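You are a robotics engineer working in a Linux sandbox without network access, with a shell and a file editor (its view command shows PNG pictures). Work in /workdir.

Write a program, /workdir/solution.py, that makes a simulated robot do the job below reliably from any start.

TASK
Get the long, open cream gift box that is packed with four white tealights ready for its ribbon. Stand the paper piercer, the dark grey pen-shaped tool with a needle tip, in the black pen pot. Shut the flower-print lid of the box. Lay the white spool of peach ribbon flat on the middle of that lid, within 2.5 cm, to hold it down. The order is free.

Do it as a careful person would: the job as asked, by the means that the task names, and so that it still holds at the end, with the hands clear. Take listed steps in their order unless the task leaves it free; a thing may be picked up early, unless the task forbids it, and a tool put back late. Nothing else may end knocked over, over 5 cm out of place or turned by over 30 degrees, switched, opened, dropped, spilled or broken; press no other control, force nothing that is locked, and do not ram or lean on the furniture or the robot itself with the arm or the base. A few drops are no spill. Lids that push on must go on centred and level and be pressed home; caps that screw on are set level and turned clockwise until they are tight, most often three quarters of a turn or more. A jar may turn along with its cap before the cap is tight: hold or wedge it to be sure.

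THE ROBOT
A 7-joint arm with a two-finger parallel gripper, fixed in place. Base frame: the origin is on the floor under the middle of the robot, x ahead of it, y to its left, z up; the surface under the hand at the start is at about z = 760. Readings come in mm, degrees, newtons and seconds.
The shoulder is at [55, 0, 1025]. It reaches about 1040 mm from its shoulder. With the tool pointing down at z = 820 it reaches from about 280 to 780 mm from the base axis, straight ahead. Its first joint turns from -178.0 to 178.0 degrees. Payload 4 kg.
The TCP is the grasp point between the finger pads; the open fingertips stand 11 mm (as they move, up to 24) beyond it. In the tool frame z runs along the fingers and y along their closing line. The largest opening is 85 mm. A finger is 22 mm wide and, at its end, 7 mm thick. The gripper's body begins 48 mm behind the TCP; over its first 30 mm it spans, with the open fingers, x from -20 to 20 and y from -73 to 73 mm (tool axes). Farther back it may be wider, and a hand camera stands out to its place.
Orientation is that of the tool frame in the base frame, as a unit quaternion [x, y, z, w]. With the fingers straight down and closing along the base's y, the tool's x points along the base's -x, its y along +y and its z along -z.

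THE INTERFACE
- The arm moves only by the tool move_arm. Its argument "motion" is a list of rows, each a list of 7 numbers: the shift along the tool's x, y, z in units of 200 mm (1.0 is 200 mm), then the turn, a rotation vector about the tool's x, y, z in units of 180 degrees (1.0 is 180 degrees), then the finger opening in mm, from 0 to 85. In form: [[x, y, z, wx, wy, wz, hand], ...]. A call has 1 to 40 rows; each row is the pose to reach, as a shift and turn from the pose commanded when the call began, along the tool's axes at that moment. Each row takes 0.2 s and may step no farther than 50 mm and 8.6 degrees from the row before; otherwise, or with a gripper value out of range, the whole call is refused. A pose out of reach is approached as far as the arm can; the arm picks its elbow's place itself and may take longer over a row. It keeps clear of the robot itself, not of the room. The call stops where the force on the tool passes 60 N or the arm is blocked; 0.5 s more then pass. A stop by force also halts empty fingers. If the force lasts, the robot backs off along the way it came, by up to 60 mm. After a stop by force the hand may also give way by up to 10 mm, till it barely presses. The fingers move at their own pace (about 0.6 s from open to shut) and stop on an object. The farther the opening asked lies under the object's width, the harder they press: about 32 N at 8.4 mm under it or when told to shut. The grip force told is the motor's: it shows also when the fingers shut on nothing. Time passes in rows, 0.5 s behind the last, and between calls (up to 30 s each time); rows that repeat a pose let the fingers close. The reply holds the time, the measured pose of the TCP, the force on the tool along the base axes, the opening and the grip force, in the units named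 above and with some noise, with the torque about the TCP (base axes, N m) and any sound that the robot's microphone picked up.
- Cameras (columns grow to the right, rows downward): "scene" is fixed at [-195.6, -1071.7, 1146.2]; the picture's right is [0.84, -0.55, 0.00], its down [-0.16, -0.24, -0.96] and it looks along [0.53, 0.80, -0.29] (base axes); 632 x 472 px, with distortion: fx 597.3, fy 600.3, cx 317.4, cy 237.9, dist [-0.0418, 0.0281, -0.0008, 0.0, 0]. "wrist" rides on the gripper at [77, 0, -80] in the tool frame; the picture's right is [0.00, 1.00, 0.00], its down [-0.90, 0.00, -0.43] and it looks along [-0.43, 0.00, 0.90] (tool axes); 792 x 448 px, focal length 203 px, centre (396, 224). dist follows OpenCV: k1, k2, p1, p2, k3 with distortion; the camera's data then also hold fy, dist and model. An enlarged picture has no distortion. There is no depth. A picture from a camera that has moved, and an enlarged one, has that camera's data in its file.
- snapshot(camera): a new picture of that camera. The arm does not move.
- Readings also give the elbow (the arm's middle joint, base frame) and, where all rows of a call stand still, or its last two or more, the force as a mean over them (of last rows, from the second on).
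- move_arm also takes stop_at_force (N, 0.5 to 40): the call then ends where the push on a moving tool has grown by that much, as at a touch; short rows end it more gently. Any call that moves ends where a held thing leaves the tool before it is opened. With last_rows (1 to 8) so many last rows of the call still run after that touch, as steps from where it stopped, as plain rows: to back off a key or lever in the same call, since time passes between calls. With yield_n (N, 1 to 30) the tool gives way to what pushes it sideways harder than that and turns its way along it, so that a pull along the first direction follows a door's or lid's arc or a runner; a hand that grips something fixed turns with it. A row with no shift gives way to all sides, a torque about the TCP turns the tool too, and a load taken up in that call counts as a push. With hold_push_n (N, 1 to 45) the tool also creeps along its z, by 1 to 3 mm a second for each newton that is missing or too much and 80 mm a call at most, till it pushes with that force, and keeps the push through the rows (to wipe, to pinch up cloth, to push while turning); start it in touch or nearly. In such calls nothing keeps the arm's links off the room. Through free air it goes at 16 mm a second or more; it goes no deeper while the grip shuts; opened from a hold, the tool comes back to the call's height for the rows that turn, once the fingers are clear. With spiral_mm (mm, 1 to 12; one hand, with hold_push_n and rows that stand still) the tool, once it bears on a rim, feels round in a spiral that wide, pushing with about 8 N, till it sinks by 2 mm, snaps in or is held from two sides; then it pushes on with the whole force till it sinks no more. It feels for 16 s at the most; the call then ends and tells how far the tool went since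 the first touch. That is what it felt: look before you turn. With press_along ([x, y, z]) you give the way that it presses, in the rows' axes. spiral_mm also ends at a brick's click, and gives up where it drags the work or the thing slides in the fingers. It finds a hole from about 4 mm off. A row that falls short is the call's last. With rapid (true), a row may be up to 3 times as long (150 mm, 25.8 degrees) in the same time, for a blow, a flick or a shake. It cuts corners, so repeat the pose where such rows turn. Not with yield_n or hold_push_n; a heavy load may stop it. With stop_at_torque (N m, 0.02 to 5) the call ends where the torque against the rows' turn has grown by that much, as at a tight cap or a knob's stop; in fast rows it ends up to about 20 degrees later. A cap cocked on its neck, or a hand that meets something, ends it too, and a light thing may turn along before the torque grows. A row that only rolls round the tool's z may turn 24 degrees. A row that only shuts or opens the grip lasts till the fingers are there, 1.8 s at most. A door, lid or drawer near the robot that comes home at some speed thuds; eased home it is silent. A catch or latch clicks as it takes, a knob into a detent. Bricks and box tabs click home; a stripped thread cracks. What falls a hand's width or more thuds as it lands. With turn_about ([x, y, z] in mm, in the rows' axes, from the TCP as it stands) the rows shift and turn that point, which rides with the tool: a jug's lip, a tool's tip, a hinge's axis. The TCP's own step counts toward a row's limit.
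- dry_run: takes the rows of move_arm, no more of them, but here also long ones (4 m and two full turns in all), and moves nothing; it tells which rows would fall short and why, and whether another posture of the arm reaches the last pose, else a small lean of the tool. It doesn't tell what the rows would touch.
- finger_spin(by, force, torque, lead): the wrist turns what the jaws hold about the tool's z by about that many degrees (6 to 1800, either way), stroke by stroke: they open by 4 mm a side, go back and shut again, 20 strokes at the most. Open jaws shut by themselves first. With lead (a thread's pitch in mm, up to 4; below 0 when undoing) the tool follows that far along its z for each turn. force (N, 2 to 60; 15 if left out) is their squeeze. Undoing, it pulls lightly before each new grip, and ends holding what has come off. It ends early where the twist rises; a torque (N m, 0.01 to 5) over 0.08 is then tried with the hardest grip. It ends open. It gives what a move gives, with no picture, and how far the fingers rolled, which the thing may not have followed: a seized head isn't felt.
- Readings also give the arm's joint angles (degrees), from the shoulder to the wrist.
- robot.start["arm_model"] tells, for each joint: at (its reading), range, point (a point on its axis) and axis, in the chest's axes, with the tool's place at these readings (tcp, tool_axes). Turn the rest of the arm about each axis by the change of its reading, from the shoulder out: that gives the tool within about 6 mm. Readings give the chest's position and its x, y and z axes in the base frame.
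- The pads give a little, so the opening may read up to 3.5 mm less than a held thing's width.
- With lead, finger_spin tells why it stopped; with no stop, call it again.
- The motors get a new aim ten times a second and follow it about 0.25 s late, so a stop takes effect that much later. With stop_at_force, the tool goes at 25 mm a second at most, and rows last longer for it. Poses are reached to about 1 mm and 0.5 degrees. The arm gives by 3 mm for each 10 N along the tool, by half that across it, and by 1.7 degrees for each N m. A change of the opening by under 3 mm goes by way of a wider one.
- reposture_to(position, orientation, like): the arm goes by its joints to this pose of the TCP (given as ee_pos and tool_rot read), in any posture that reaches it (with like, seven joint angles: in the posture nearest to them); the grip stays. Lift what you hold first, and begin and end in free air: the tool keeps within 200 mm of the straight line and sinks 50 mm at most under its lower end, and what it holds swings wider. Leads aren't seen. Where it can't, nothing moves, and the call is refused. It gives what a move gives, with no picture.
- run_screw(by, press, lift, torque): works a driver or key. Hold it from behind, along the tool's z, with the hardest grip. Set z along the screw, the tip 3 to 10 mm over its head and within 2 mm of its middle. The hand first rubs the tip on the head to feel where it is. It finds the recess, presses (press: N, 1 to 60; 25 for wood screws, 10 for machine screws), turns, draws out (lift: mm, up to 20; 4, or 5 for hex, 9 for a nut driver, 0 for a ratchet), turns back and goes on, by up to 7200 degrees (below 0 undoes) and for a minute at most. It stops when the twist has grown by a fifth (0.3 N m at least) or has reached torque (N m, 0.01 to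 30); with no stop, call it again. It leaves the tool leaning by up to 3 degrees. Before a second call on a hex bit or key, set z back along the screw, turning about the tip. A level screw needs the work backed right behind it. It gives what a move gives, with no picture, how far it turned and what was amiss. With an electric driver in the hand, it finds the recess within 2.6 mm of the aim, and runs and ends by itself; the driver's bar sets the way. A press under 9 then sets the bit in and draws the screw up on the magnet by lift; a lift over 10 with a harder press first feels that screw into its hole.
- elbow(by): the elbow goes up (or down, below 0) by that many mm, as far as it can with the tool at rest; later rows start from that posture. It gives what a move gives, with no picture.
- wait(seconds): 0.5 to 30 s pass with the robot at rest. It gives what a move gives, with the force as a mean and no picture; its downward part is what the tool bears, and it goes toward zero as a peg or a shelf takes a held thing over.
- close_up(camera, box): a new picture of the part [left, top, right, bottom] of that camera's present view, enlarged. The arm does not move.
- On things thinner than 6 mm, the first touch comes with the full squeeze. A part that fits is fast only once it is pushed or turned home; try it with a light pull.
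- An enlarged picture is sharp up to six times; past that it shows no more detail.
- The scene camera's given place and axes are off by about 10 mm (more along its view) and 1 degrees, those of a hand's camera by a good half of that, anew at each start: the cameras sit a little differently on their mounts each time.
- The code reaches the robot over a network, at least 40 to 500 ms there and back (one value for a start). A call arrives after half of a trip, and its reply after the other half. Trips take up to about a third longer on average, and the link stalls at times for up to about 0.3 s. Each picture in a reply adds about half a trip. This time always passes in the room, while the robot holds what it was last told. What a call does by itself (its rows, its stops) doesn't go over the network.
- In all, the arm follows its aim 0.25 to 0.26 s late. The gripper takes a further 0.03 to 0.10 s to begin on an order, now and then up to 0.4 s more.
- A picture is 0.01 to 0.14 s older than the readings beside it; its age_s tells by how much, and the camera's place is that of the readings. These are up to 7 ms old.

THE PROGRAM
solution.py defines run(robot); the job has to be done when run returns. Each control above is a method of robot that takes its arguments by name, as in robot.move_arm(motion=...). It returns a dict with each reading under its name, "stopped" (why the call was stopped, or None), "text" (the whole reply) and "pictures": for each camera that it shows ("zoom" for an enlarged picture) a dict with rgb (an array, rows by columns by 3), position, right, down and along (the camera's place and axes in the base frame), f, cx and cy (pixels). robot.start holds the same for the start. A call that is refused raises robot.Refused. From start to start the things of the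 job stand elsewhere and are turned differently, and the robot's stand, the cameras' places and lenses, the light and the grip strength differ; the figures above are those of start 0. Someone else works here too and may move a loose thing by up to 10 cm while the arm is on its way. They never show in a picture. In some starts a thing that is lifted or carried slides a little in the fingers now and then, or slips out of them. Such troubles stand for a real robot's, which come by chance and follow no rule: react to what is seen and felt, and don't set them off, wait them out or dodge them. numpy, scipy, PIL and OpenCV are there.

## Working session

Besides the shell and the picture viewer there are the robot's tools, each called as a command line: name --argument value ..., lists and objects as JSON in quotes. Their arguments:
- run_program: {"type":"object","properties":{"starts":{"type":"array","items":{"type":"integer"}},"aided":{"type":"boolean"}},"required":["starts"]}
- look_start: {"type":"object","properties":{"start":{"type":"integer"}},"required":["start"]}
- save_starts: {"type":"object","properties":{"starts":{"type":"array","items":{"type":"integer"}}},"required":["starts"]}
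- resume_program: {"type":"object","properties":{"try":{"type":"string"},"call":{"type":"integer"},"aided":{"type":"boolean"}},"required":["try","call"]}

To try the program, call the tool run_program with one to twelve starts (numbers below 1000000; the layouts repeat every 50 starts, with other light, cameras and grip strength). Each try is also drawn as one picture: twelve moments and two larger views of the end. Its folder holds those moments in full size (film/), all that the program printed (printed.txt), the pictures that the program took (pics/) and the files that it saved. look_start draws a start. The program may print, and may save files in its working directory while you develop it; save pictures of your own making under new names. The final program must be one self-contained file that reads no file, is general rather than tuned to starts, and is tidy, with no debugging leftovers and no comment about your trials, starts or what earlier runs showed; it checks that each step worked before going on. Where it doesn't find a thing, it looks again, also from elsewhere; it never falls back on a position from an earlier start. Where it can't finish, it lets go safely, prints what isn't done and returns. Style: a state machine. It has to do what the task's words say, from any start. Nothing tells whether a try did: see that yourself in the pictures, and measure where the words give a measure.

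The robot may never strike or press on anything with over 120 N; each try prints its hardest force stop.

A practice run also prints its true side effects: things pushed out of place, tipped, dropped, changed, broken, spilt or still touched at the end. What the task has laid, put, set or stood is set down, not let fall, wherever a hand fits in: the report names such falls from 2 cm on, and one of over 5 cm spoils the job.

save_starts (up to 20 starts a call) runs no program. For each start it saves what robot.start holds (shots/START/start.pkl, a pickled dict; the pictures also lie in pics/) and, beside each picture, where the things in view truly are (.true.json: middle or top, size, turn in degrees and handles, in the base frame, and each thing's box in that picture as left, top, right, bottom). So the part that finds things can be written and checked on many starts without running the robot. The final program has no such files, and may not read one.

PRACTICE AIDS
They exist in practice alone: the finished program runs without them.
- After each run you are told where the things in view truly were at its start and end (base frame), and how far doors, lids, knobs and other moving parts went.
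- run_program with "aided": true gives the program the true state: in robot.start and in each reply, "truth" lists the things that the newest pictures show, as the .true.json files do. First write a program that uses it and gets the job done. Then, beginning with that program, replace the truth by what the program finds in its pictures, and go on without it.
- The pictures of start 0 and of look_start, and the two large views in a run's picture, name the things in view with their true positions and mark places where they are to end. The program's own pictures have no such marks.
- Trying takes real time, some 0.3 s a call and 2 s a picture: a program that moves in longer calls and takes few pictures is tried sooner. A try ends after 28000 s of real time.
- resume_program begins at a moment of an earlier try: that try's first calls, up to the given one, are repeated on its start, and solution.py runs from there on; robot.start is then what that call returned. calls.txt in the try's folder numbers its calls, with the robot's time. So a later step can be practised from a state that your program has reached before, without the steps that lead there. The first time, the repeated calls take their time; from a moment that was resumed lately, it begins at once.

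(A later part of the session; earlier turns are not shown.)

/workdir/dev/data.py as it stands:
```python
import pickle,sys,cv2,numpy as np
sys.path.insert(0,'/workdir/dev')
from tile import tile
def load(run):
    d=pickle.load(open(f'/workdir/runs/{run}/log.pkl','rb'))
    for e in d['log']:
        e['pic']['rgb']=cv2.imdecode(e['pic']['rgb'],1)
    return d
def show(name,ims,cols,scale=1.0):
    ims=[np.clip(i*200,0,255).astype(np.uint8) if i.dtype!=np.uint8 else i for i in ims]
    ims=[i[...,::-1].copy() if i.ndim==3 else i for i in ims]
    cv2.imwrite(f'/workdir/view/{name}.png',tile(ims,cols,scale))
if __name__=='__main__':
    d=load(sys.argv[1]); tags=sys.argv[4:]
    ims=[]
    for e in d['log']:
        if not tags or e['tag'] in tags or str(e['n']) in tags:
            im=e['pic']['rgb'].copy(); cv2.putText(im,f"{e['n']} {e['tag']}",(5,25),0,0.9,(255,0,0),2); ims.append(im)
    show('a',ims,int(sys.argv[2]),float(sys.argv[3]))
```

```bash
cd /workdir; ls; ls src dev runs; wc -l src/* dev/*; cat src/1_core.py src/2_arm.py
```

```text
dev
pics
runs
shots
solution.py
src
start0
view
dev:
aided1.py
base.py
data.py
exp1.py
exp2.py
exp3.py
exp4.py
exp5.py
exp6.py
mont.py
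off.py
spy.py
tile.py

runs:
002_start1
004_start3
005_start3
006_start3
007_start2
007_start27
007_start4
007_start5
008_start3
008_start4
009_start0
009_start1
009_start10
009_start12
009_start16
009_start2
009_start20
009_start27
009_start29
009_start5
009_start6
009_start9
010_start0
010_start3
011_start0
011_start3
012_start0
012_start11
012_start13
012_start14
012_start15
012_start7
012_start8
012_start9
013_start13
013_start5
013_start7
013_start9
014_start13
014_start5
014_start7
014_start9
015_start13
015_start5
015_start7
015_start9
016_start13
016_start5
016_start7
016_start9
017_start13
017_start5

src:
1_core.py
2_arm.py
3_eye.py
4_find.py
5_pot.py
  134 src/1_core.py
  186 src/2_arm.py
  178 src/3_eye.py
  162 src/4_find.py
  137 src/5_pot.py
  123 dev/aided1.py
   77 dev/base.py
   19 dev/data.py
   46 dev/exp1.py
   40 dev/exp2.py
   49 dev/exp3.py
   42 dev/exp4.py
   44 dev/exp5.py
   49 dev/exp6.py
   13 dev/mont.py
   35 dev/off.py
   41 dev/spy.py
   14 dev/tile.py
 1389 total
"""Get the tealight gift box ready for its ribbon.

A state machine shuts the lid, stands the paper piercer in the pen pot and lays
the ribbon spool on the lid. Things are found with the hand camera, looked at
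again right before they are touched, and every step is checked afterwards.
Lengths are in mm, angles in degrees, forces in N.
"""
from dataclasses import dataclass
from functools import lru_cache
from itertools import combinations, product

import cv2
import numpy as np
from scipy import ndimage, optimize
from scipy.spatial.transform import Rotation

UP = np.array([0.0, 0.0, 1.0])
TABLE = 760.0
TRAVEL_HEIGHT = 1000.0
OPEN = 85.0

BOX_LENGTH, BOX_WIDTH, BOX_HEIGHT = 162.0, 40.0, 20.0
TEALIGHT_RADIUS, TEALIGHT_PITCH, TEALIGHT_TOP = 18.0, 38.2, 16.0
SPOOL_RADIUS, SPOOL_HOLE, SPOOL_HEIGHT = 41.5, 10.0, 13.0
PIERCER_LENGTH, BARREL_LENGTH, PIERCER_RADIUS = 133.0, 111.0, 5.0
POT_RADIUS, POT_HEIGHT, POT_FLOOR, PENS_HEIGHT = 40.0, 98.0, 4.0, 180.0

BACK_HOLD = 16.0                    # from the piercer's back end to the pinch
OVER_PENS = PENS_HEIGHT + 8         # the needle's height before it goes down
LET_GO = 15.0                       # the opening that frees the piercer between the pens


class Setback(Exception):
    """A step did not go as planned; the state machine looks again and retries."""


# --------------------------------------------------------------------------
# Geometry
# --------------------------------------------------------------------------

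def norm(vector):
    return np.linalg.norm(vector, axis=-1)


def wrap(angle):
    return (angle + 180.0) % 360.0 - 180.0


def bearing(vector):
    return float(np.degrees(np.arctan2(vector[1], vector[0])))


def level(heading):
    """The horizontal unit vector of that heading."""
    return np.array([np.cos(np.radians(heading)), np.sin(np.radians(heading)), 0.0])


def at_height(point, z):
    return np.array([point[0], point[1], z], float)


def apart(a, b):
    """Horizontal distance."""
    return norm(np.asarray(a)[..., :2] - np.asarray(b)[..., :2])


def turn(axis, angle):
    return cv2.Rodrigues(np.asarray(axis, float) * np.radians(angle))[0]


def angle_between(a, b):
    return np.degrees(np.arccos(np.clip((np.trace(a.T @ b) - 1) / 2, -1, 1)))


def attitude(heading, tilt=0.0):
    """Tool axes with the camera on the side of `heading` and the fingers leaning that way."""
    return turn(UP, heading) @ turn([0, 1, 0], -tilt) @ np.diag([1.0, -1.0, -1.0])


def grid(centre, half, cell):
    """Points of a level square grid, indexed [row along y, column along x]."""
    steps = np.arange(-half, half + cell / 2, cell)
    x, y = np.meshgrid(steps, steps)
    return np.dstack([x, y, np.zeros_like(x)]) + centre


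# --------------------------------------------------------------------------
# The hand's shape, in tool axes
# --------------------------------------------------------------------------

def finger_reach(opening):
    """How far the fingertips stand beyond the TCP; their links swing as they close."""
    return np.sqrt(57.2 ** 2 - (opening / 2 - 5.1) ** 2) - 32.7


def fingertip_pose(point, axes, opening, edge=0.0):
    """The TCP's place that brings the fingertips, `edge` along their width, to that point."""
    return point - axes @ [edge, 0.0, finger_reach(opening)]


def bar(start, end, half_thickness, half_width, spacing):
    """Points on the faces of a bar that runs between two (y, z) places."""
    start, end = np.array([0, *start], float), np.array([0, *end], float)
    along = end - start
    across = np.cross([1.0, 0, 0], along) / norm(along)
    sizes = (norm(along), 2 * half_thickness, 2 * half_width)
    a, b, c = np.meshgrid(*(np.linspace(-1, 1, int(size / spacing) + 2) for size in sizes))
    on_face = np.max(np.abs([a, b, c]), axis=0) == 1
    return (start + np.outer((a[on_face] + 1) / 2, along)
            + np.outer(b[on_face] * half_thickness, across)
            + np.outer(c[on_face] * half_width, [1, 0, 0]))


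@lru_cache(maxsize=None)
def hand_parts(opening):
    """Surface points of the pads, finger links and palm, one array for each convex part."""
    gap, tip = opening / 2, finger_reach(opening)
    crank = np.array([57.0, -64.0]) + np.array([4.0, -22.0]) * opening / OPEN
    finger = [bar((gap + 3.5, tip), (gap + 3.5, tip - 38), 3.5, 11, 5),
              bar((gap + 10.5, tip - 6), (gap + 10.5, tip - 38), 3.5, 11, 5),
              bar((gap + 2, tip - 44), (gap + 32, tip - 46), 7, 13, 6),
              bar((gap + 25, tip - 47), crank, 7, 13, 7),
              bar((gap + 7, tip - 45), (13, -77), 7, 19, 8)]
    return finger + [part * [1, -1, 1] for part in finger] + [bar((0, -48), (0, -95), 40, 20, 9)]


def hand_points(opening):
    return np.vstack(hand_parts(round(opening)))


# Spheres (x, y, z, radius) round the hand, its camera and the wrist.
HAND_SPHERES = np.array([(0, 45, -50, 32), (0, -45, -50, 32), (0, 0, -70, 40), (77, 0, -95, 28),
                         (0, 0, -125, 58), (45, 0, -150, 48), (0, 0, -200, 50), (0, 0, -255, 52),
                         (0, 0, -310, 58)], float)


# --------------------------------------------------------------------------
# The arm
# --------------------------------------------------------------------------

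class Arm:
    """Moves the tool by absolute poses, in easy postures and clear of the pen pot."""

    def __init__(self, robot):
        self.robot = robot
        self.reading = robot.start
        model = robot.start["arm_model"]
        points = np.array(model["point"])
        self.shoulder = at_height(points[0], points[1][2]) + robot.start["chest position"]
        self.upper_arm = norm(points[3] - points[1])
        self.forearm = norm(points[5] - points[3])
        self.hand_length = norm(model["tcp"] - points[5])
        self.opening = OPEN
        self.load = np.zeros((0, 4))
        self.pot = None
        self.position, self.axes = self.measured
        self.arrivals = 0

    @property
    def measured(self):
        return (np.array(self.reading["ee_pos"], float),
                Rotation.from_quat(self.reading["tool_rot"]).as_matrix())

    @property
    def width(self):
        return self.reading["width"]

    def outward(self, point):
        return bearing(point - self.shoulder)

    def posture(self, position, axes):
        """Joint angles, elbow and wrist with the elbow on top; None out of reach."""
        wrist = position - self.hand_length * axes[:, 2]
        span = wrist - self.shoulder
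        cosine = ((span @ span - self.upper_arm ** 2 - self.forearm ** 2)
                  / (2 * self.upper_arm * self.forearm))
        if abs(cosine) > 1:
            return None
        bend = np.arccos(cosine)
        lean = np.arccos(span[2] / norm(span)) - np.arctan2(
            self.forearm * np.sin(bend), self.upper_arm + self.forearm * cosine)
        swing = np.arctan2(span[1], span[0])
        out = np.array([np.cos(swing), np.sin(swing), 0.0])
        side = np.array([-out[1], out[0], 0.0])
        ahead = out * np.sin(lean + bend) + UP * np.cos(lean + bend)
        under = out * np.cos(lean + bend) - UP * np.sin(lean + bend)
        x, y, z = axes.T
        twist = np.arctan2(-z @ side, z @ under)
        hinge = side * np.cos(twist) + under * np.sin(twist)
        joints = [swing, lean, 0.0, bend, twist, np.arccos(np.clip(z @ ahead, -1, 1)),
                  np.arctan2(x @ hinge, -y @ hinge)]
        return np.degrees(joints), wrist - self.forearm * ahead, wrist

    def strain(self, position, axes):
        """How awkward a pose is for the joints; infinite near a limit or a singularity."""
        posture = self.posture(position, axes)
        if posture is None:
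            return np.inf
        bend, twist, flex, roll = posture[0][3:]
        if not (16 <= bend <= 132 and 18 <= flex <= 112 and abs(twist) <= 115 and abs(roll) <= 172):
            return np.inf
        return ((twist / 90) ** 2 + (roll / 120) ** 2 + ((flex - 65) / 70) ** 2
                + ((bend - 75) / 80) ** 2)

    def pot_gap(self, position, axes, opening=None):
        """The room between the arm, with what it holds, and the pot with its pens."""
        if self.pot is None:
            return np.inf
        side = (self.opening if opening is None else opening) / 2 + 6
        spheres = np.vstack([HAND_SPHERES, self.load, (0, side, 5, 22), (0, -side, 5, 22)])
        centres, radii = spheres[:, :3] @ axes.T + position, spheres[:, 3]
        posture = self.posture(position, axes)
        if posture is not None:
            centres = np.vstack([centres, np.linspace(posture[2], posture[1], 5)])
            radii = np.append(radii, np.linspace(60, 110, 5))
        beside = np.maximum(apart(centres, self.pot) - POT_RADIUS - 8, 0)
        above = np.maximum(centres[:, 2] - TABLE - PENS_HEIGHT, 0)
        return np.min(np.hypot(beside, above) - radii)

    def within_reach(self, position, axes):
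        """That place, drawn toward the shoulder as far as the outstretched arm needs."""
        span = position - self.hand_length * axes[:, 2] - self.shoulder
        longest = 0.985 * (self.upper_arm + self.forearm)
        excess = norm(span[:2]) - np.sqrt(max(longest ** 2 - span[2] ** 2, 0))
        return position - level(bearing(span)) * max(excess, 0)

    def leg(self, start, end, step, swing=7.0, curved=False):
        """Poses from start to end. The hand turns the way round that spares its last joint."""
        (p0, a0), (p1, a1) = start, end
        out0, out1 = self.outward(p0), self.outward(p1)
        spin = (wrap(bearing(a1[:, 1]) + 90 - out1) - wrap(bearing(a0[:, 1]) + 90 - out0)
                + wrap(out1 - out0))
        if angle_between(a0, a1) < 20:
            spin = wrap(spin)
        rest = Rotation.from_matrix(a0.T @ turn(UP, -spin) @ a1).as_rotvec(degrees=True)
        length = norm(p1 - p0) * (1.3 if curved else 1.0)
        count = int(np.ceil(max(length / step, (abs(spin) + norm(rest)) / swing, 1e-3)))
        poses = []
        for share in np.arange(1, count + 1) / count:
            position = p0 + (p1 - p0) * share
            axes = turn(UP, spin * share) @ a0 @ turn(rest, share)
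            if curved and share < 1:
                radius = np.interp(share, [0, 1], [apart(p0, self.shoulder), apart(p1, self.shoulder)])
                round_base = self.shoulder + level(out0 + wrap(out1 - out0) * share) * radius
                position = self.within_reach(at_height(round_base, position[2]), axes)
            poses.append((position, axes))
        return poses

    def note(self, reading, aim):
        """Take in a reply, keep track of the commanded pose, and tell whether the aim was reached."""
        self.reading = reading
        position, axes = self.measured
        arrived = (not reading["stopped"] and norm(position - aim[0]) < 6
                   and angle_between(axes, aim[1]) < 2)
        self.arrivals = self.arrivals + 1 if arrived else 0
        trust = max(1 / (self.arrivals + 1), 0.25)
        error = Rotation.from_matrix(aim[1].T @ axes).as_rotvec(degrees=True)
        self.position = aim[0] + (position - aim[0]) * trust
        self.axes = aim[1] @ turn(error, trust)
        return arrived

    def follow(self, poses, **guards):
        """Run through the poses; tell whether the last one was reached."""
        for first in range(0, len(poses), 40):
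            part = poses[first:first + 40]
            rows = [[*(self.axes.T @ (position - self.position) / 200),
                     *(Rotation.from_matrix(self.axes.T @ axes).as_rotvec() / np.pi), self.opening]
                    for position, axes in part]
            if not self.note(self.robot.move_arm(motion=np.array(rows).tolist(), **guards), part[-1]):
                return False
        return True

    def move(self, position, axes=None, step=20.0, **guards):
        """Go in a straight line; tell whether the tool got there."""
        end = (position, self.axes if axes is None else axes)
        return self.follow(self.leg((self.position, self.axes), end, step), **guards)

    def touch(self, position, axes=None, force=3.0, step=2.5):
        """Go slowly toward that place; tell whether something stopped the tool on the way."""
        return not self.move(position, axes, step, stop_at_force=force)

    def fingers(self, opening):
        self.opening = opening
        self.follow([(self.position, self.axes)] * 3)
        return self.width

    def route(self, position, axes, height, step):
        """Up, across and down: the lowest way from that height on that clears the pot."""
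        start, end = (self.position, self.axes), (position, axes)
        wanted = min(60.0, self.pot_gap(*start) - 3, self.pot_gap(*end) - 3)
        for z in np.arange(height, max(height, TRAVEL_HEIGHT + 140) + 1, 35):
            over_start, over_end = ((self.within_reach(at_height(p, max(p[2], z)), a), a)
                                    for p, a in (start, end))
            poses = self.leg(over_start, over_end, step, curved=True)
            if over_start[0][2] > start[0][2]:
                poses = self.leg(start, over_start, step) + poses
            if over_end[0][2] > end[0][2]:
                poses += self.leg(over_end, end, step)
            if min(self.pot_gap(*pose) for pose in poses) >= wanted:
                break
        return poses

    def travel(self, position, axes, height=0.0, step=35.0):
        """Go through free air to that pose, at `height` or above."""
        if not self.follow(self.route(position, axes, height, step)):
            raise Setback("the arm did not get to its aim")

    def unwind(self):
        """Rise, and take the plain posture with the camera facing away from the base."""
        high = TRAVEL_HEIGHT + 70
        if self.position[2] < high - 60:
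            self.move(self.within_reach(at_height(self.position, high), self.axes), step=35)
        out = self.outward(self.position)
        aim = (at_height(self.shoulder + level(out) * 450, high), attitude(out, 10))
        try:
            self.note(self.robot.reposture_to(
                position=aim[0].tolist(), orientation=Rotation.from_matrix(aim[1]).as_quat().tolist(),
                like=self.posture(*aim)[0].tolist()), aim)
        except self.robot.Refused:
            self.follow(self.route(*aim, high, 35))
```

```bash
cd /workdir; cat src/3_eye.py src/4_find.py
```

```text
# --------------------------------------------------------------------------
# The hand camera
# --------------------------------------------------------------------------

def camera_axes(picture):
    axes = np.column_stack([picture["right"], picture["down"], picture["along"]])
    return Rotation.from_matrix(axes).as_matrix()


class View:
    """A picture in which the table is white, with its camera's place and the hand masked out."""

    def __init__(self, eye, picture, opening, held=()):
        self.eye = eye
        self.given_place, self.given_axes = np.array(picture["position"], float), camera_axes(picture)
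        self.focal, self.centre = picture["f"], np.array([picture["cx"], picture["cy"]]) - 0.5
        rgb = picture["rgb"].astype(np.float32)
        self.clear = np.ones(rgb.shape[:2], np.uint8)
        place, axes = eye.mount
        for part in [*hand_parts(round(opening)), *held]:
            seen = (part - place) @ axes
            seen = seen[seen[:, 2] > 12]
            if len(seen) > 2:
                outline = cv2.convexHull((seen[:, :2] / seen[:, 2:] * self.focal + self.centre).astype(np.int32))
                cv2.fillConvexPoly(self.clear, outline, 0)
                cv2.polylines(self.clear, [outline], True, 0, int(self.focal * eye.doubt) + 1)
        pixels = rgb[self.clear > 0] if self.clear.any() else rgb.reshape(-1, 3)
        light = pixels.mean(axis=1)
        low, high = np.percentile(light, [60, 92])
        self.colour = rgb / np.maximum(np.median(pixels[(light >= low) & (light <= high)], axis=0), 1)
        self.grey = self.colour.mean(axis=2)

    @property
    def place(self):
        return self.given_place + self.given_axes @ self.eye.shift + self.eye.bias

    @property
    def axes(self):
        return self.given_axes @ self.eye.twist

    def project(self, points):
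        seen = (points - self.place) @ self.axes
        return seen[..., :2] / np.maximum(seen[..., 2:], 1e-3) * self.focal + self.centre

    def sample(self, image, points):
        """That image's values at the points, and which of the points are in sight."""
        pixels = np.clip(self.project(points), -9, 9999).astype(np.float32)
        shape = pixels.shape[:-1]
        pixels = pixels.reshape(-1, shape[-1], 2)
        values = cv2.remap(image, pixels, None, cv2.INTER_LINEAR, borderMode=cv2.BORDER_REPLICATE)
        seen = cv2.remap(self.clear, pixels, None, cv2.INTER_NEAREST)
        return values.reshape(shape + image.shape[2:]), seen.reshape(shape) > 0

    def blurred(self, image, point, size):
        """That image without details finer than `size` at the distance of the point."""
        depth = max((point - self.place) @ self.axes[:, 2], 50)
        return cv2.GaussianBlur(image, (0, 0), max(0.4 * size * self.focal / depth, 0.3))


class Eye:
    """Aims the hand camera, takes enlarged pictures and learns how the camera sits on its mount."""

    def __init__(self, robot, arm):
        self.robot, self.arm = robot, arm
        picture = robot.start["pictures"]["wrist"]
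        self.focal = picture["f"]
        self.centre = np.array([picture["cx"], picture["cy"]])
        self.size = np.array(picture["rgb"].shape[1::-1])
        position, axes = arm.measured
        self.given_mount = (axes.T @ (picture["position"] - position), axes.T @ camera_axes(picture))
        self.shift, self.twist, self.bias = np.zeros(3), np.eye(3), np.zeros(3)
        self.doubt = 0.12
        self.held = []
        self.matches = []

    @property
    def mount(self):
        """The camera's place and axes in the tool's axes."""
        place, axes = self.given_mount
        return place + axes @ self.shift, axes @ self.twist

    def picture(self, points):
        """An enlarged picture, from where the hand is, of the part that holds those points."""
        place, axes = self.mount
        seen = ((points - self.arm.position) @ self.arm.axes - place) @ axes
        pixels = seen[:, :2] / np.maximum(seen[:, 2:], 1.0) * self.focal + self.centre
        low, high = np.clip(pixels.min(axis=0), 0, self.size), np.clip(pixels.max(axis=0), 0, self.size)
        size = self.size * max(np.max((high - low) / self.size), 1 / 6)
        corner = np.clip((low + high - size) / 2, 0, self.size - size)
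        box = [int(round(edge)) for edge in (*corner, *(corner + size))]
        picture = self.robot.close_up(camera="wrist", box=box)["pictures"]["zoom"]
        return View(self, picture, min(self.arm.width, OPEN), self.held)

    def aim(self, target, place, turned=None):
        """The easiest (cost, position, axes) that has the camera at `place`, the target in plain sight."""
        mount_place, mount_axes = self.mount
        out, best = self.arm.outward(place), (np.inf, None, None)
        for offset, tilt in product(range(-120, 121, 20) if turned is None else [turned], range(-10, 51, 6)):
            axes = attitude(out + offset, tilt)
            position = place - axes @ mount_place
            across, down, ahead = (target - place) @ axes @ mount_axes
            if ahead <= 0 or abs(across) > 0.9 * ahead or not -0.55 * ahead < down < 0.0:
                continue
            cost = self.arm.strain(position, axes) + (6 * (down / ahead + 0.28)) ** 2 + (across / ahead) ** 2
            if cost < best[0] and self.arm.pot_gap(position, axes) > 25:
                best = (cost, position, axes)
        return best

    def look(self, target, offset, half, turned=None):
        """A picture of `half` round the target from that offset, or from nearby where the arm needs it."""
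        inward = -level(self.arm.outward(target))
        for rise, retreat in sorted(product((0, 40, 80, 120), (0, 30, 60, 100, 150, 200, -40, -80)),
                                    key=lambda change: change[0] + abs(change[1])):
            _, position, axes = self.aim(target, target + offset + UP * rise + inward * retreat, turned)
            if position is not None:
                self.arm.travel(position, axes)
                return self.picture(target + half * np.array([level(a) for a in range(0, 360, 30)]))
        raise Setback("no place from which to look")

    def look_around(self, target, half, height=210.0):
        """Three pictures from above, far enough apart to tell heights."""
        out = self.arm.outward(target)
        too_far = max(apart(target, self.arm.shoulder) - 720, 0)
        middle = UP * height - level(out) * (15 + too_far)
        return [self.look(target, middle + level(out + side) * 45, half) for side in (180, 60, -60)]

    def overview(self, heading, radius=470.0):
        """A picture from high up of the whole depth of the table in that direction."""
        axes = attitude(heading, 22)
        place = at_height(self.arm.shoulder + level(heading) * radius, TABLE + 500)
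        self.arm.travel(place - axes @ self.mount[0], axes, TRAVEL_HEIGHT)
        box = [int(edge) for edge in self.size[[0, 1, 0, 1]] * [0.18, 0.0, 0.82, 0.64]]
        picture = self.robot.close_up(camera="wrist", box=box)["pictures"]["zoom"]
        return View(self, picture, min(self.arm.width, OPEN), self.held)

    def landmarks(self, view, centre):
        """Distinct spots round that centre: their places on the table, descriptors and sight rays."""
        points = grid(at_height(centre, TABLE + 5), 210, 0.6)
        grey, seen = view.sample(view.blurred(view.grey, centre, 0.6), points)
        keys, descriptors = cv2.SIFT_create(1500, contrastThreshold=0.02).detectAndCompute(
            np.clip(grey * 200, 0, 255).astype(np.uint8), cv2.erode(seen.astype(np.uint8), np.ones((9, 9))))
        places = points[0, 0] + 0.6 * np.array([(key.pt[0] - 0.25, key.pt[1] - 0.25, 0) for key in keys]).reshape(-1, 3)
        return places, descriptors, (places - view.place) @ view.axes

    def calibrate(self, views, centre):
        """Adjust the camera's seat until the rays toward the same spots meet."""
        marked = [(view, *self.landmarks(view, centre)) for view in views]
        for pair in combinations([entry for entry in marked if len(entry[1]) > 10], 2):
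            (_, places_a, descriptors_a, _), (_, places_b, descriptors_b, _) = pair
            found = [(best.queryIdx, best.trainIdx)
                     for best, second in cv2.BFMatcher().knnMatch(descriptors_a, descriptors_b, k=2)
                     if best.distance < 0.7 * second.distance
                     and apart(places_a[best.queryIdx], places_b[best.trainIdx]) < 45]
            for indices in found[::len(found) // 120 + 1]:
                self.matches.append([np.column_stack([view.given_axes, view.given_place, rays[index]])
                                     for (view, _, _, rays), index in zip(pair, indices)])
        if len(self.matches) < 60:
            return False
        matches = np.array(self.matches)
        axes, places, rays = matches[..., :3], matches[..., 3], matches[..., 4]

        def misses(seat):
            starts = places + axes @ seat[:3]
            ways = np.einsum("...ij,...j->...i", axes, rays @ turn(seat[3:], 1).T)
            across = np.cross(ways[:, 0], ways[:, 1])
            return np.sum((starts[:, 1] - starts[:, 0]) * across, axis=1) / norm(across)

        seat, prior = np.zeros(6), np.diag([0.02] * 3 + [2.0] * 3)
        for tolerance in np.geomspace(4, 0.3, 12):
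            miss = misses(seat)
            slopes = np.column_stack([(misses(seat + step) - miss) / 1e-3 for step in np.eye(6) * 1e-3])
            weighted = slopes.T / (1 + (miss / tolerance) ** 2)
            seat -= np.linalg.solve(weighted @ slopes + prior, weighted @ miss + prior @ seat)
        self.shift, self.twist = seat[:3], turn(seat[3:], 1)
        self.doubt = 0.04
        return np.median(abs(misses(seat))) < 0.8


# --------------------------------------------------------------------------
# Finding things by their looks
# --------------------------------------------------------------------------

@dataclass(frozen=True)
class Look:
    """How a thing looks from above: a pattern of brightness on a level plane."""
    name: str
    paint: object       # brightness at (along, across); NaN where it does not matter
    half: tuple         # half the pattern's length and width
    height: float       # of the plane over the thing's foot
    mix: tuple          # the weights of red, green and blue in the brightness
    enough: float       # the least likeness, seen from near, that tells the thing

    @property
    def round(self):
        return self.half[0] == self.half[1]


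@dataclass
class Sighting:
    """A thing's place: the middle of its foot, and the heading of its length."""
    foot: np.ndarray
    heading: float
    likeness: float


def paint_open_box(along, across):
    nearest = (np.clip(np.floor(along / TEALIGHT_PITCH), -2, 1) + 0.5) * TEALIGHT_PITCH
    outside = np.maximum(abs(along) - BOX_LENGTH / 2, abs(across) - BOX_WIDTH / 2)
    return np.select([np.hypot(along - nearest, across) < TEALIGHT_RADIUS, outside < -1, outside < 7],
                     [0.78, 0.25, 0.72], np.nan)


def paint_shut_box(along, across):
    outside = np.maximum(abs(along) - BOX_LENGTH / 2, abs(across) - BOX_WIDTH / 2)
    return np.select([outside < 0, outside < 8], [1.0, 0.62], np.nan)


def paint_box_ends(along, across):
    return np.where(abs(along) > SPOOL_RADIUS + 12, paint_shut_box(along, across), np.nan)


def paint_spool(along, across):
    radius = np.hypot(along, across)
    return np.select([radius < SPOOL_HOLE, radius < 18, radius < 35, radius < SPOOL_RADIUS, radius < 47],
                     [0.35, 0.96, np.nan, 0.96, 0.68], np.nan)


def paint_piercer(along, across):
    """Its barrel alone, which looks much the same from both ends."""
    radius = np.interp(abs(along), [0, 40, 51, BARREL_LENGTH / 2], [PIERCER_RADIUS] * 2 + [4, 2])
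    outside = np.hypot(np.maximum(abs(along) - BARREL_LENGTH / 2, 0), np.maximum(abs(across) - radius, 0))
    barrel = np.interp(abs(along), [33, 39], [0.38, 0.68])
    halo = np.interp(abs(along), [30, BARREL_LENGTH / 2], [0.56, 0.68])
    return np.select([outside == 0, outside < 14], [barrel, 0.92 - (0.92 - halo) * np.exp(-outside / 6)], np.nan)


def paint_pot_foot(along, across):
    radius = np.hypot(along, across)
    return np.select([radius < POT_RADIUS + 1, radius < 55], [0.22, 0.75], np.nan)


def paint_pot_rim(along, across):
    radius = np.hypot(along, across)
    return np.select([radius < 37, radius < POT_RADIUS + 1, radius < 46], [np.nan, 0.3, 0.8], np.nan)


GREY, CREAM, RED = (1 / 3, 1 / 3, 1 / 3), (1, 1, -1), (1, 0, 0)
OPEN_BOX = Look("open gift box", paint_open_box, (90, 28), TEALIGHT_TOP, GREY, 0.6)
SHUT_BOX = Look("shut gift box", paint_shut_box, (90, 29), BOX_HEIGHT, CREAM, 0.5)
BOX_ENDS = Look("lid under the spool", paint_box_ends, (90, 29), BOX_HEIGHT, CREAM, 0.5)
SPOOL = Look("ribbon spool", paint_spool, (48, 48), SPOOL_HEIGHT, RED, 0.6)
PIERCER = Look("paper piercer", paint_piercer, (70, 20), PIERCER_RADIUS, GREY, 0.7)
POT_FOOT = Look("pen pot", paint_pot_foot, (56, 56), 4.0, GREY, 0.6)
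POT_RIM = Look("pen pot", paint_pot_rim, (47, 47), POT_HEIGHT - 2, GREY, 0.5)


@lru_cache(maxsize=None)
def pattern(look, cell, heading=0.0):
    """The look's brightness on a square grid, and which cells matter."""
    points = grid(np.zeros(3), cell * np.ceil(np.hypot(*look.half) / cell), cell) @ turn(UP, heading)
    nudges = product(np.linspace(-0.7, 0.7, 4) * cell, repeat=2)
    shades = np.mean([look.paint(points[..., 0] + a, points[..., 1] + b) for a, b in nudges], axis=0)
    return points, np.nan_to_num(shades).astype(np.float32), np.isfinite(shades)


def concordance(shades, mean, square, product_mean):
    """1 where a picture, given by its moments, has the pattern's shape, contrast and brightness."""
    spread = shades.var() + square - mean ** 2 + 0.1 * (mean - shades.mean()) ** 2
    return 2 * (product_mean - mean * shades.mean()) / spread


def search(look, views, centre, half, cell, count=1):
    """Rough sightings within `half` of the centre, the likeliest first."""
    points = grid(centre + UP * look.height, half + look.half[0], cell)
    maps = [view.sample(view.blurred(view.colour @ np.float32(look.mix), centre, cell), points)
            for view in views]
    best, headings = np.zeros(points.shape[:2], np.float32), np.zeros(points.shape[:2])
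    for heading in [0.0] if look.round else np.arange(0.0, 180.0, 5.0):
        _, shades, matters = pattern(look, cell, heading)
        weights = matters.astype(np.float32) / matters.sum()
        total, witnesses = np.zeros_like(best), np.full_like(best, 0.05)
        for image, seen in maps:
            in_sight, *moments = (
                cv2.filter2D(layer, -1, kernel, borderType=cv2.BORDER_CONSTANT)
                for layer, kernel in ((seen.astype(np.float32), weights), (image, weights),
                                      (image ** 2, weights), (image, weights * shades)))
            total += (in_sight > 0.9) * concordance(shades[matters], *moments)
            witnesses += in_sight > 0.9
        headings[total / witnesses > best] = heading
        best = np.maximum(best, total / witnesses)
    sightings = []
    for _ in range(count):
        peak = np.unravel_index(best.argmax(), best.shape)
        sightings.append(Sighting(points[peak] - UP * look.height, headings[peak], best[peak]))
        best[apart(points, points[peak]) < look.half[0]] = 0
    return sightings


def refine(look, views, rough, cell=1.0):
    """The place near a rough sighting that fits all views best; its likeness is the worst view's.

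    One view cannot tell the height, which then stays as it is.
    """
    points, shades, matters = pattern(look, cell)
    points, shades = points[matters] + UP * look.height, shades[matters]
    images = [view.blurred(view.colour @ np.float32(look.mix), rough.foot, cell) for view in views]
    free = np.eye(4)[[True, True, len(views) > 1, not look.round]]

    def likenesses(change):
        *shift, spin = change @ free
        placed = points @ turn(UP, rough.heading + spin).T + rough.foot + shift
        for view, image in zip(views, images):
            values, seen = view.sample(image, placed)
            values, wanted = values[seen], shades[seen]
            yield (concordance(wanted, values.mean(), np.mean(values ** 2), np.mean(values * wanted))
                   if seen.mean() > 0.6 else 0.0)

    change = np.zeros(len(free))
    for reach in (3.0, 1.0):
        simplex = change + reach * np.vstack([np.zeros(len(free)), np.eye(len(free))])
        change = optimize.minimize(lambda c: -sum(likenesses(c)), change, method="Nelder-Mead", options=dict(
            initial_simplex=simplex, xatol=0.05, fatol=1e-3, maxfev=200)).x
    *shift, spin = change @ free
    return Sighting(rough.foot + shift, rough.heading + spin, min(likenesses(change)))


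def needle_evidence(views, barrel, heading):
    """How clearly a thin line runs on from the barrel's end in that direction."""
    along, across = np.meshgrid(BARREL_LENGTH / 2 + np.arange(3, 17, 0.25), np.arange(-7, 7.1, 0.25))
    points = (barrel.foot + UP * PIERCER_RADIUS + along[..., None] * level(heading)
              + across[..., None] * level(heading + 90))
    evidence = []
    for view in views:
        grey, seen = view.sample(view.grey, points)
        ridge = np.median(abs(grey[5:-5] - (grey[:-10] + grey[10:]) / 2), axis=1)
        on_axis = abs(across[5:-5, 0]) < 2.5
        evidence.append((ridge[on_axis].max() - ridge[~on_axis].max()) * seen.all())
    return np.mean(evidence)
```

```bash
cd /workdir; cat src/5_pot.py dev/spy.py dev/off.py
```

```text
# --------------------------------------------------------------------------
# A way between the pens
# --------------------------------------------------------------------------

def backdrop_mask(view, near):
    """Where a picture shows the pale table or the wooden floor, also through the pot's mesh."""
    hue, saturation, value = cv2.split(cv2.cvtColor(cv2.GaussianBlur(view.colour, (0, 0), 0.7), cv2.COLOR_RGB2HSV))
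    pale = (saturation < 0.28) & (value > 0.42)
    wooden = (abs(hue - 28) < 12) & (saturation < 0.62) & (value > 0.3)
    wire = np.ones((int(1.1 * view.focal / norm(near - view.place)) * 2 + 1,) * 2, np.uint8)
    mask = cv2.morphologyEx((pale | wooden).astype(np.uint8), cv2.MORPH_CLOSE, wire)
    return cv2.morphologyEx(mask, cv2.MORPH_OPEN, wire).astype(np.float32)


def solid_voxels(views, voxels):
    """Where something stands: there all views see one and the same colour, and no backdrop."""
    middle = voxels.mean(axis=(0, 1, 2))
    tints, things, seen = [], [], 0
    for view in views:
        colour = view.blurred(view.colour, middle, 2.0)
        tints.append(view.sample(colour / (colour.sum(axis=2, keepdims=True) + 0.15), voxels)[0])
        backdrop, in_sight = view.sample(backdrop_mask(view, middle), voxels)
        things.append((1 - backdrop) * in_sight)
        seen = seen + in_sight
    tints, things = np.array(tints), np.array(things)
    agreeing = np.max([thing * np.sum(things * np.exp(-(norm(tints - tint) / 0.12) ** 2), axis=0)
                       for tint, thing in zip(tints, things)], axis=0)
    solidity = (agreeing - 0.5 * (seen - things.sum(axis=0))) / np.maximum(seen, 4)
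    solid = ndimage.gaussian_filter(solidity, (1.6, 0.7, 0.7), mode="nearest") > 0.42
    return ndimage.binary_opening(solid, np.ones((3, 2, 2)))


@dataclass
class Pen:
    """A stick in the pot, measured from the middle of the pot's foot."""
    top: np.ndarray
    lean: np.ndarray    # its run for each mm of height
    radius: float


def find_pens(views, pot, cell=1.5):
    """The pens' parts over the rim are sought in columns that fan out as leaning pens do."""
    apex = 150.0
    heights = np.arange(POT_HEIGHT + 12, PENS_HEIGHT + 2, 2.0)
    columns = grid(np.zeros(3), 54, cell)
    voxels = np.array([columns * (z + apex) / (POT_HEIGHT + apex) + UP * z for z in heights])
    solid = solid_voxels(views, voxels + pot)
    taken, pens = solid[3:].any(axis=0), []
    while taken.any():
        depth = ndimage.gaussian_filter(ndimage.distance_transform_edt(taken) * cell, 0.7) * taken
        peak = np.unravel_index(depth.argmax(), depth.shape)
        from_peak = norm(columns - columns[peak])
        points = voxels[solid & (from_peak < depth[peak] + 3)]
        taken &= from_peak > depth[peak] + 5
        if len(points) < 25:
            continue
        middle, height, thick = points.mean(axis=0), points[:, 2].max(), depth[peak] > 5.8
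        usual_lean = UP if thick else (middle + UP * apex) / (middle[2] + apex)
        rises = points[:, 2] - middle[2]
        lean = (rises @ (points - middle) / len(points) + 300 * usual_lean) / (rises.var() + 300)
        radius, unseen_button = (9.5, 0) if thick else (4.0, 0) if height > 155 else (5.3, 12)
        pens.append(Pen(middle + lean * (height + unseen_button - middle[2]), lean, radius))
    return pens


class PotRoom:
    """How much room the pens and the wall leave at each millimetre in and over the pot."""
    HALF, HEIGHT = 90, 220

    def __init__(self, pot, pens):
        self.pot = pot
        flat = grid(np.zeros(3), self.HALF, 1).astype(np.float32)
        self.room = np.empty((self.HEIGHT, *flat.shape[:2]), np.float32)
        for z in range(self.HEIGHT):
            room = np.hypot(norm(flat) - POT_RADIUS + 1, max(z - POT_HEIGHT + 2, 0)) - 2
            for pen in pens:
                over = z - (pen.top[2] - 0.6 * pen.radius)
                beside = apart(flat, pen.top + pen.lean * min(z - pen.top[2], 0))
                room = np.minimum(room, np.hypot(beside, max(over, 0)) - pen.radius)
            self.room[z] = room

    def at(self, offsets):
        """The room at those offsets from the middle of the pot's foot."""
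        cells = np.rint(offsets).astype(np.int32) + [self.HALF, self.HALF, 0]
        x, y, z = np.moveaxis(np.clip(cells, 0, np.array(self.room.shape[::-1]) - 1), -1, 0)
        return self.room[z, y, x]


@dataclass(frozen=True)
class BackGrip:
    """The lying piercer taken near its back end, with the fingers leaning toward its needle."""
    tilt: float

    @property
    def along(self):
        return np.array([np.cos(np.radians(self.tilt)), 0.0, np.sin(np.radians(self.tilt))])

    def point(self, from_needle):
        """Places on the held piercer's axis, in tool axes."""
        above = np.cross([0.0, 1.0, 0.0], self.along)
        pinch = np.array([-11.0, 0.0, finger_reach(2 * PIERCER_RADIUS)]) + above * (PIERCER_RADIUS - 0.5)
        return pinch + np.multiply.outer(PIERCER_LENGTH - BACK_HOLD - np.asarray(from_needle), self.along)


@dataclass
class Insertion:
    """The tool's pose with the needle just over the pot's floor; it gets there from straight above."""
    grip: BackGrip
    position: np.ndarray
    axes: np.ndarray
    room: float


def plan_insertions(arm, pens, grips):
    """Ways to stand the piercer in the pot, the one with most room and least strain first."""
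    hand = hand_points(LET_GO)
    hand = hand[hand[:, 2] > -85]
    stations = np.arange(0.0, PIERCER_LENGTH, 4.0)
    radii = np.concatenate([np.zeros(len(hand)), np.interp(stations, [0, 21, 22, 45], [0.5, 0.5, 3, 5])])
    spots = np.array([(x, y, POT_FLOOR + z) for x, y, z in product(range(-12, 13, 2), range(-12, 13, 2), (0, 5, 10, 14))
                      if np.hypot(x, y) <= 12], np.float32)
    plans = []
    for grip, heading, lean in product(grips, range(0, 360, 10), (-5, 0, 5, 10, 15)):
        axes = attitude(heading, grip.tilt - 90 + lean)
        position = pens.pot - axes @ grip.point(0)
        strain = max(arm.strain(position + UP * z, axes) for z in (POT_FLOOR, 100, OVER_PENS))
        if strain == np.inf:
            continue
        offsets = ((np.vstack([hand, grip.point(stations)]) - grip.point(0)) @ axes.T).astype(np.float32)
        near = pens.at(offsets + UP * 11) < 22
        room = (pens.at(offsets[near] + spots[:, None]) - radii[near]).min(axis=1)
        merit = np.minimum(room, 5) - 0.12 * (spots[:, 2] - POT_FLOOR) - 0.3 * strain
        best = merit.argmax()
        plans.append((merit[best], Insertion(grip, position + spots[best], axes, room[best])))
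    return [plan for _, plan in sorted(plans, key=lambda entry: -entry[0])]


# ---- development only: logging of calls and truth ----
import pickle, time
class Spy:
    def __init__(s,robot):
        s._r=robot; s.start=robot.start; s.Refused=robot.Refused; s.log=[]; s.out=open('trace.txt','w'); s.truth={}; s.last=robot.start; s.tag=''; s.n=0
        s.absorb(robot.start)
    def absorb(s,r):
        ts=r.get('truth') or []
        pens=[t for t in ts if t['name'] in('pen','pencil','marker pen')]
        if len(pens)==6: s.truth['pens']=pens
        for t in ts:
            if 'centre' in t or t['name'] not in s.truth: s.truth[t['name']]=t
    def say(s,*a): print(*a,file=s.out,flush=True)
    def __getattr__(s,name):
        def call(**kw):
            s.n+=1
            try: r=getattr(s._r,name)(**kw)
            except s._r.Refused as e: s.say(s.n,name,'REFUSED',e); raise
            if r.get('pictures'):
                s.absorb(r)
                for c,p in r['pictures'].items():
                    p=dict(p); p['rgb']=cv2.imencode('.png',p['rgb'])[1]
                    s.log.append(dict(n=s.n,tag=s.tag,camera=kw.get('camera'),pic=p,truth=r.get('truth'),known=dict(s.truth),**{k:s.last[k] for k in('ee_pos','tool_rot','width','t')}))
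                s.say(s.n,'pic',s.tag,*[f"{t['name']} {t['centre']} {t.get('yaw',t.get('now'))} {t.get('tilt','')}" for t in r.get('truth') or [] if 'centre' in t and t['name'] in('paper piercer','peach ribbon spool')])
            elif 'ee_pos' in r:
                s.last=r
                ex={k:v for k,v in r.items() if k not in('stopped','text','t','ee_pos','tool_rot','force','ft_torque','width','finger_force','joint angles','elbow','chest position','chest axes','truth','pictures','mean force',"joints allow a turn about the tool's z of")}
                s.say(s.n,name[:4],len(kw.get('motion',[])),'t',r['t'],r['ee_pos'],'F',r['force'],'w',r['width'],r['finger_force'],np.round(r['joint angles']).astype(int).tolist(),*[f'{k}: {str(v)[:70]}' for k,v in ex.items()])
            return r
        return call
    def save(s):
        st=dict(s.start); pickle.dump(dict(start=st,log=s.log),open('log.pkl','wb')); s.out.close()

def run(robot):
    robot=Spy(robot)
    try: job(robot)
    except Setback as e: print('SETBACK',e); robot.say('SETBACK',e)
    finally: robot.save()

"""offline access to the logged pictures through the program's own classes"""
import sys,glob,pickle,types,numpy as np,cv2,os
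sys.path.insert(0,'/workdir/dev')
from data import load,show
SRC=sorted(f for f in glob.glob('/workdir/src/*.py') if os.path.basename(f)[0] in '1234567')
exec(compile(''.join(open(f).read() for f in SRC),'sol','exec'),globals())
RUNS=['008_start3','008_start4']+['009_start%d'%i for i in (0,1,2,5,6,10,12,16,20,27,29)]+['012_start%d'%i for i in (0,7,8,9,11,13,14,15)]
class Fake:
    def __init__(s,start): s.start=start
def session(run):
    d=load(run); r=Fake(d['start']); arm=Arm(r); eye=Eye(r,arm)
    def views(*tags):
        out=[]
        for e in d['log']:
            if e['tag'] in tags and e['camera']=='wrist':
                v=View(eye,e['pic'],min(e['width'],OPEN)); v.e=e; out.append(v)
        return out
    return d,arm,eye,views
np.set_printoptions(suppress=True,precision=2,linewidth=200)
def calibrated(run,k=1):
    d,arm,eye,views=session(run); s=pickle.load(open('/tmp/cal.pkl','rb'))[run][k]
    eye.shift,eye.twist,eye.doubt=s[:3],turn(s[3:],1),0.04
    return d,arm,eye,views
def patch(c,yaw,hx,hy,cell):
    u,v=np.meshgrid(np.arange(-hx,hx+cell/2,cell),np.arange(-hy,hy+cell/2,cell))
    return np.asarray(c,float)+u[...,None]*level(yaw)+v[...,None]*level(yaw+90)
def truth(v,what):
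    k=v.e['known']
    if what in('box','shut'):
        l=k['flowered gift box lid']; back=np.cross(l['axis'],UP); back/=norm(back); return Sighting(np.array(l['pivot'])-back*20-UP*20,bearing(back),1)
    if what=='piercer':
        t=k['paper piercer']; n=level(t['yaw']+180); return Sighting(np.array(t['centre'])-n*11-UP*5,bearing(n),1)
    if what=='spool':
        t=k['peach ribbon spool']; return Sighting(np.array(t['centre'])-UP*6.3,0,1)
    t=k['pen pot']; return Sighting(at_height(t.get('centre',t.get('top')),760),0,1)
```

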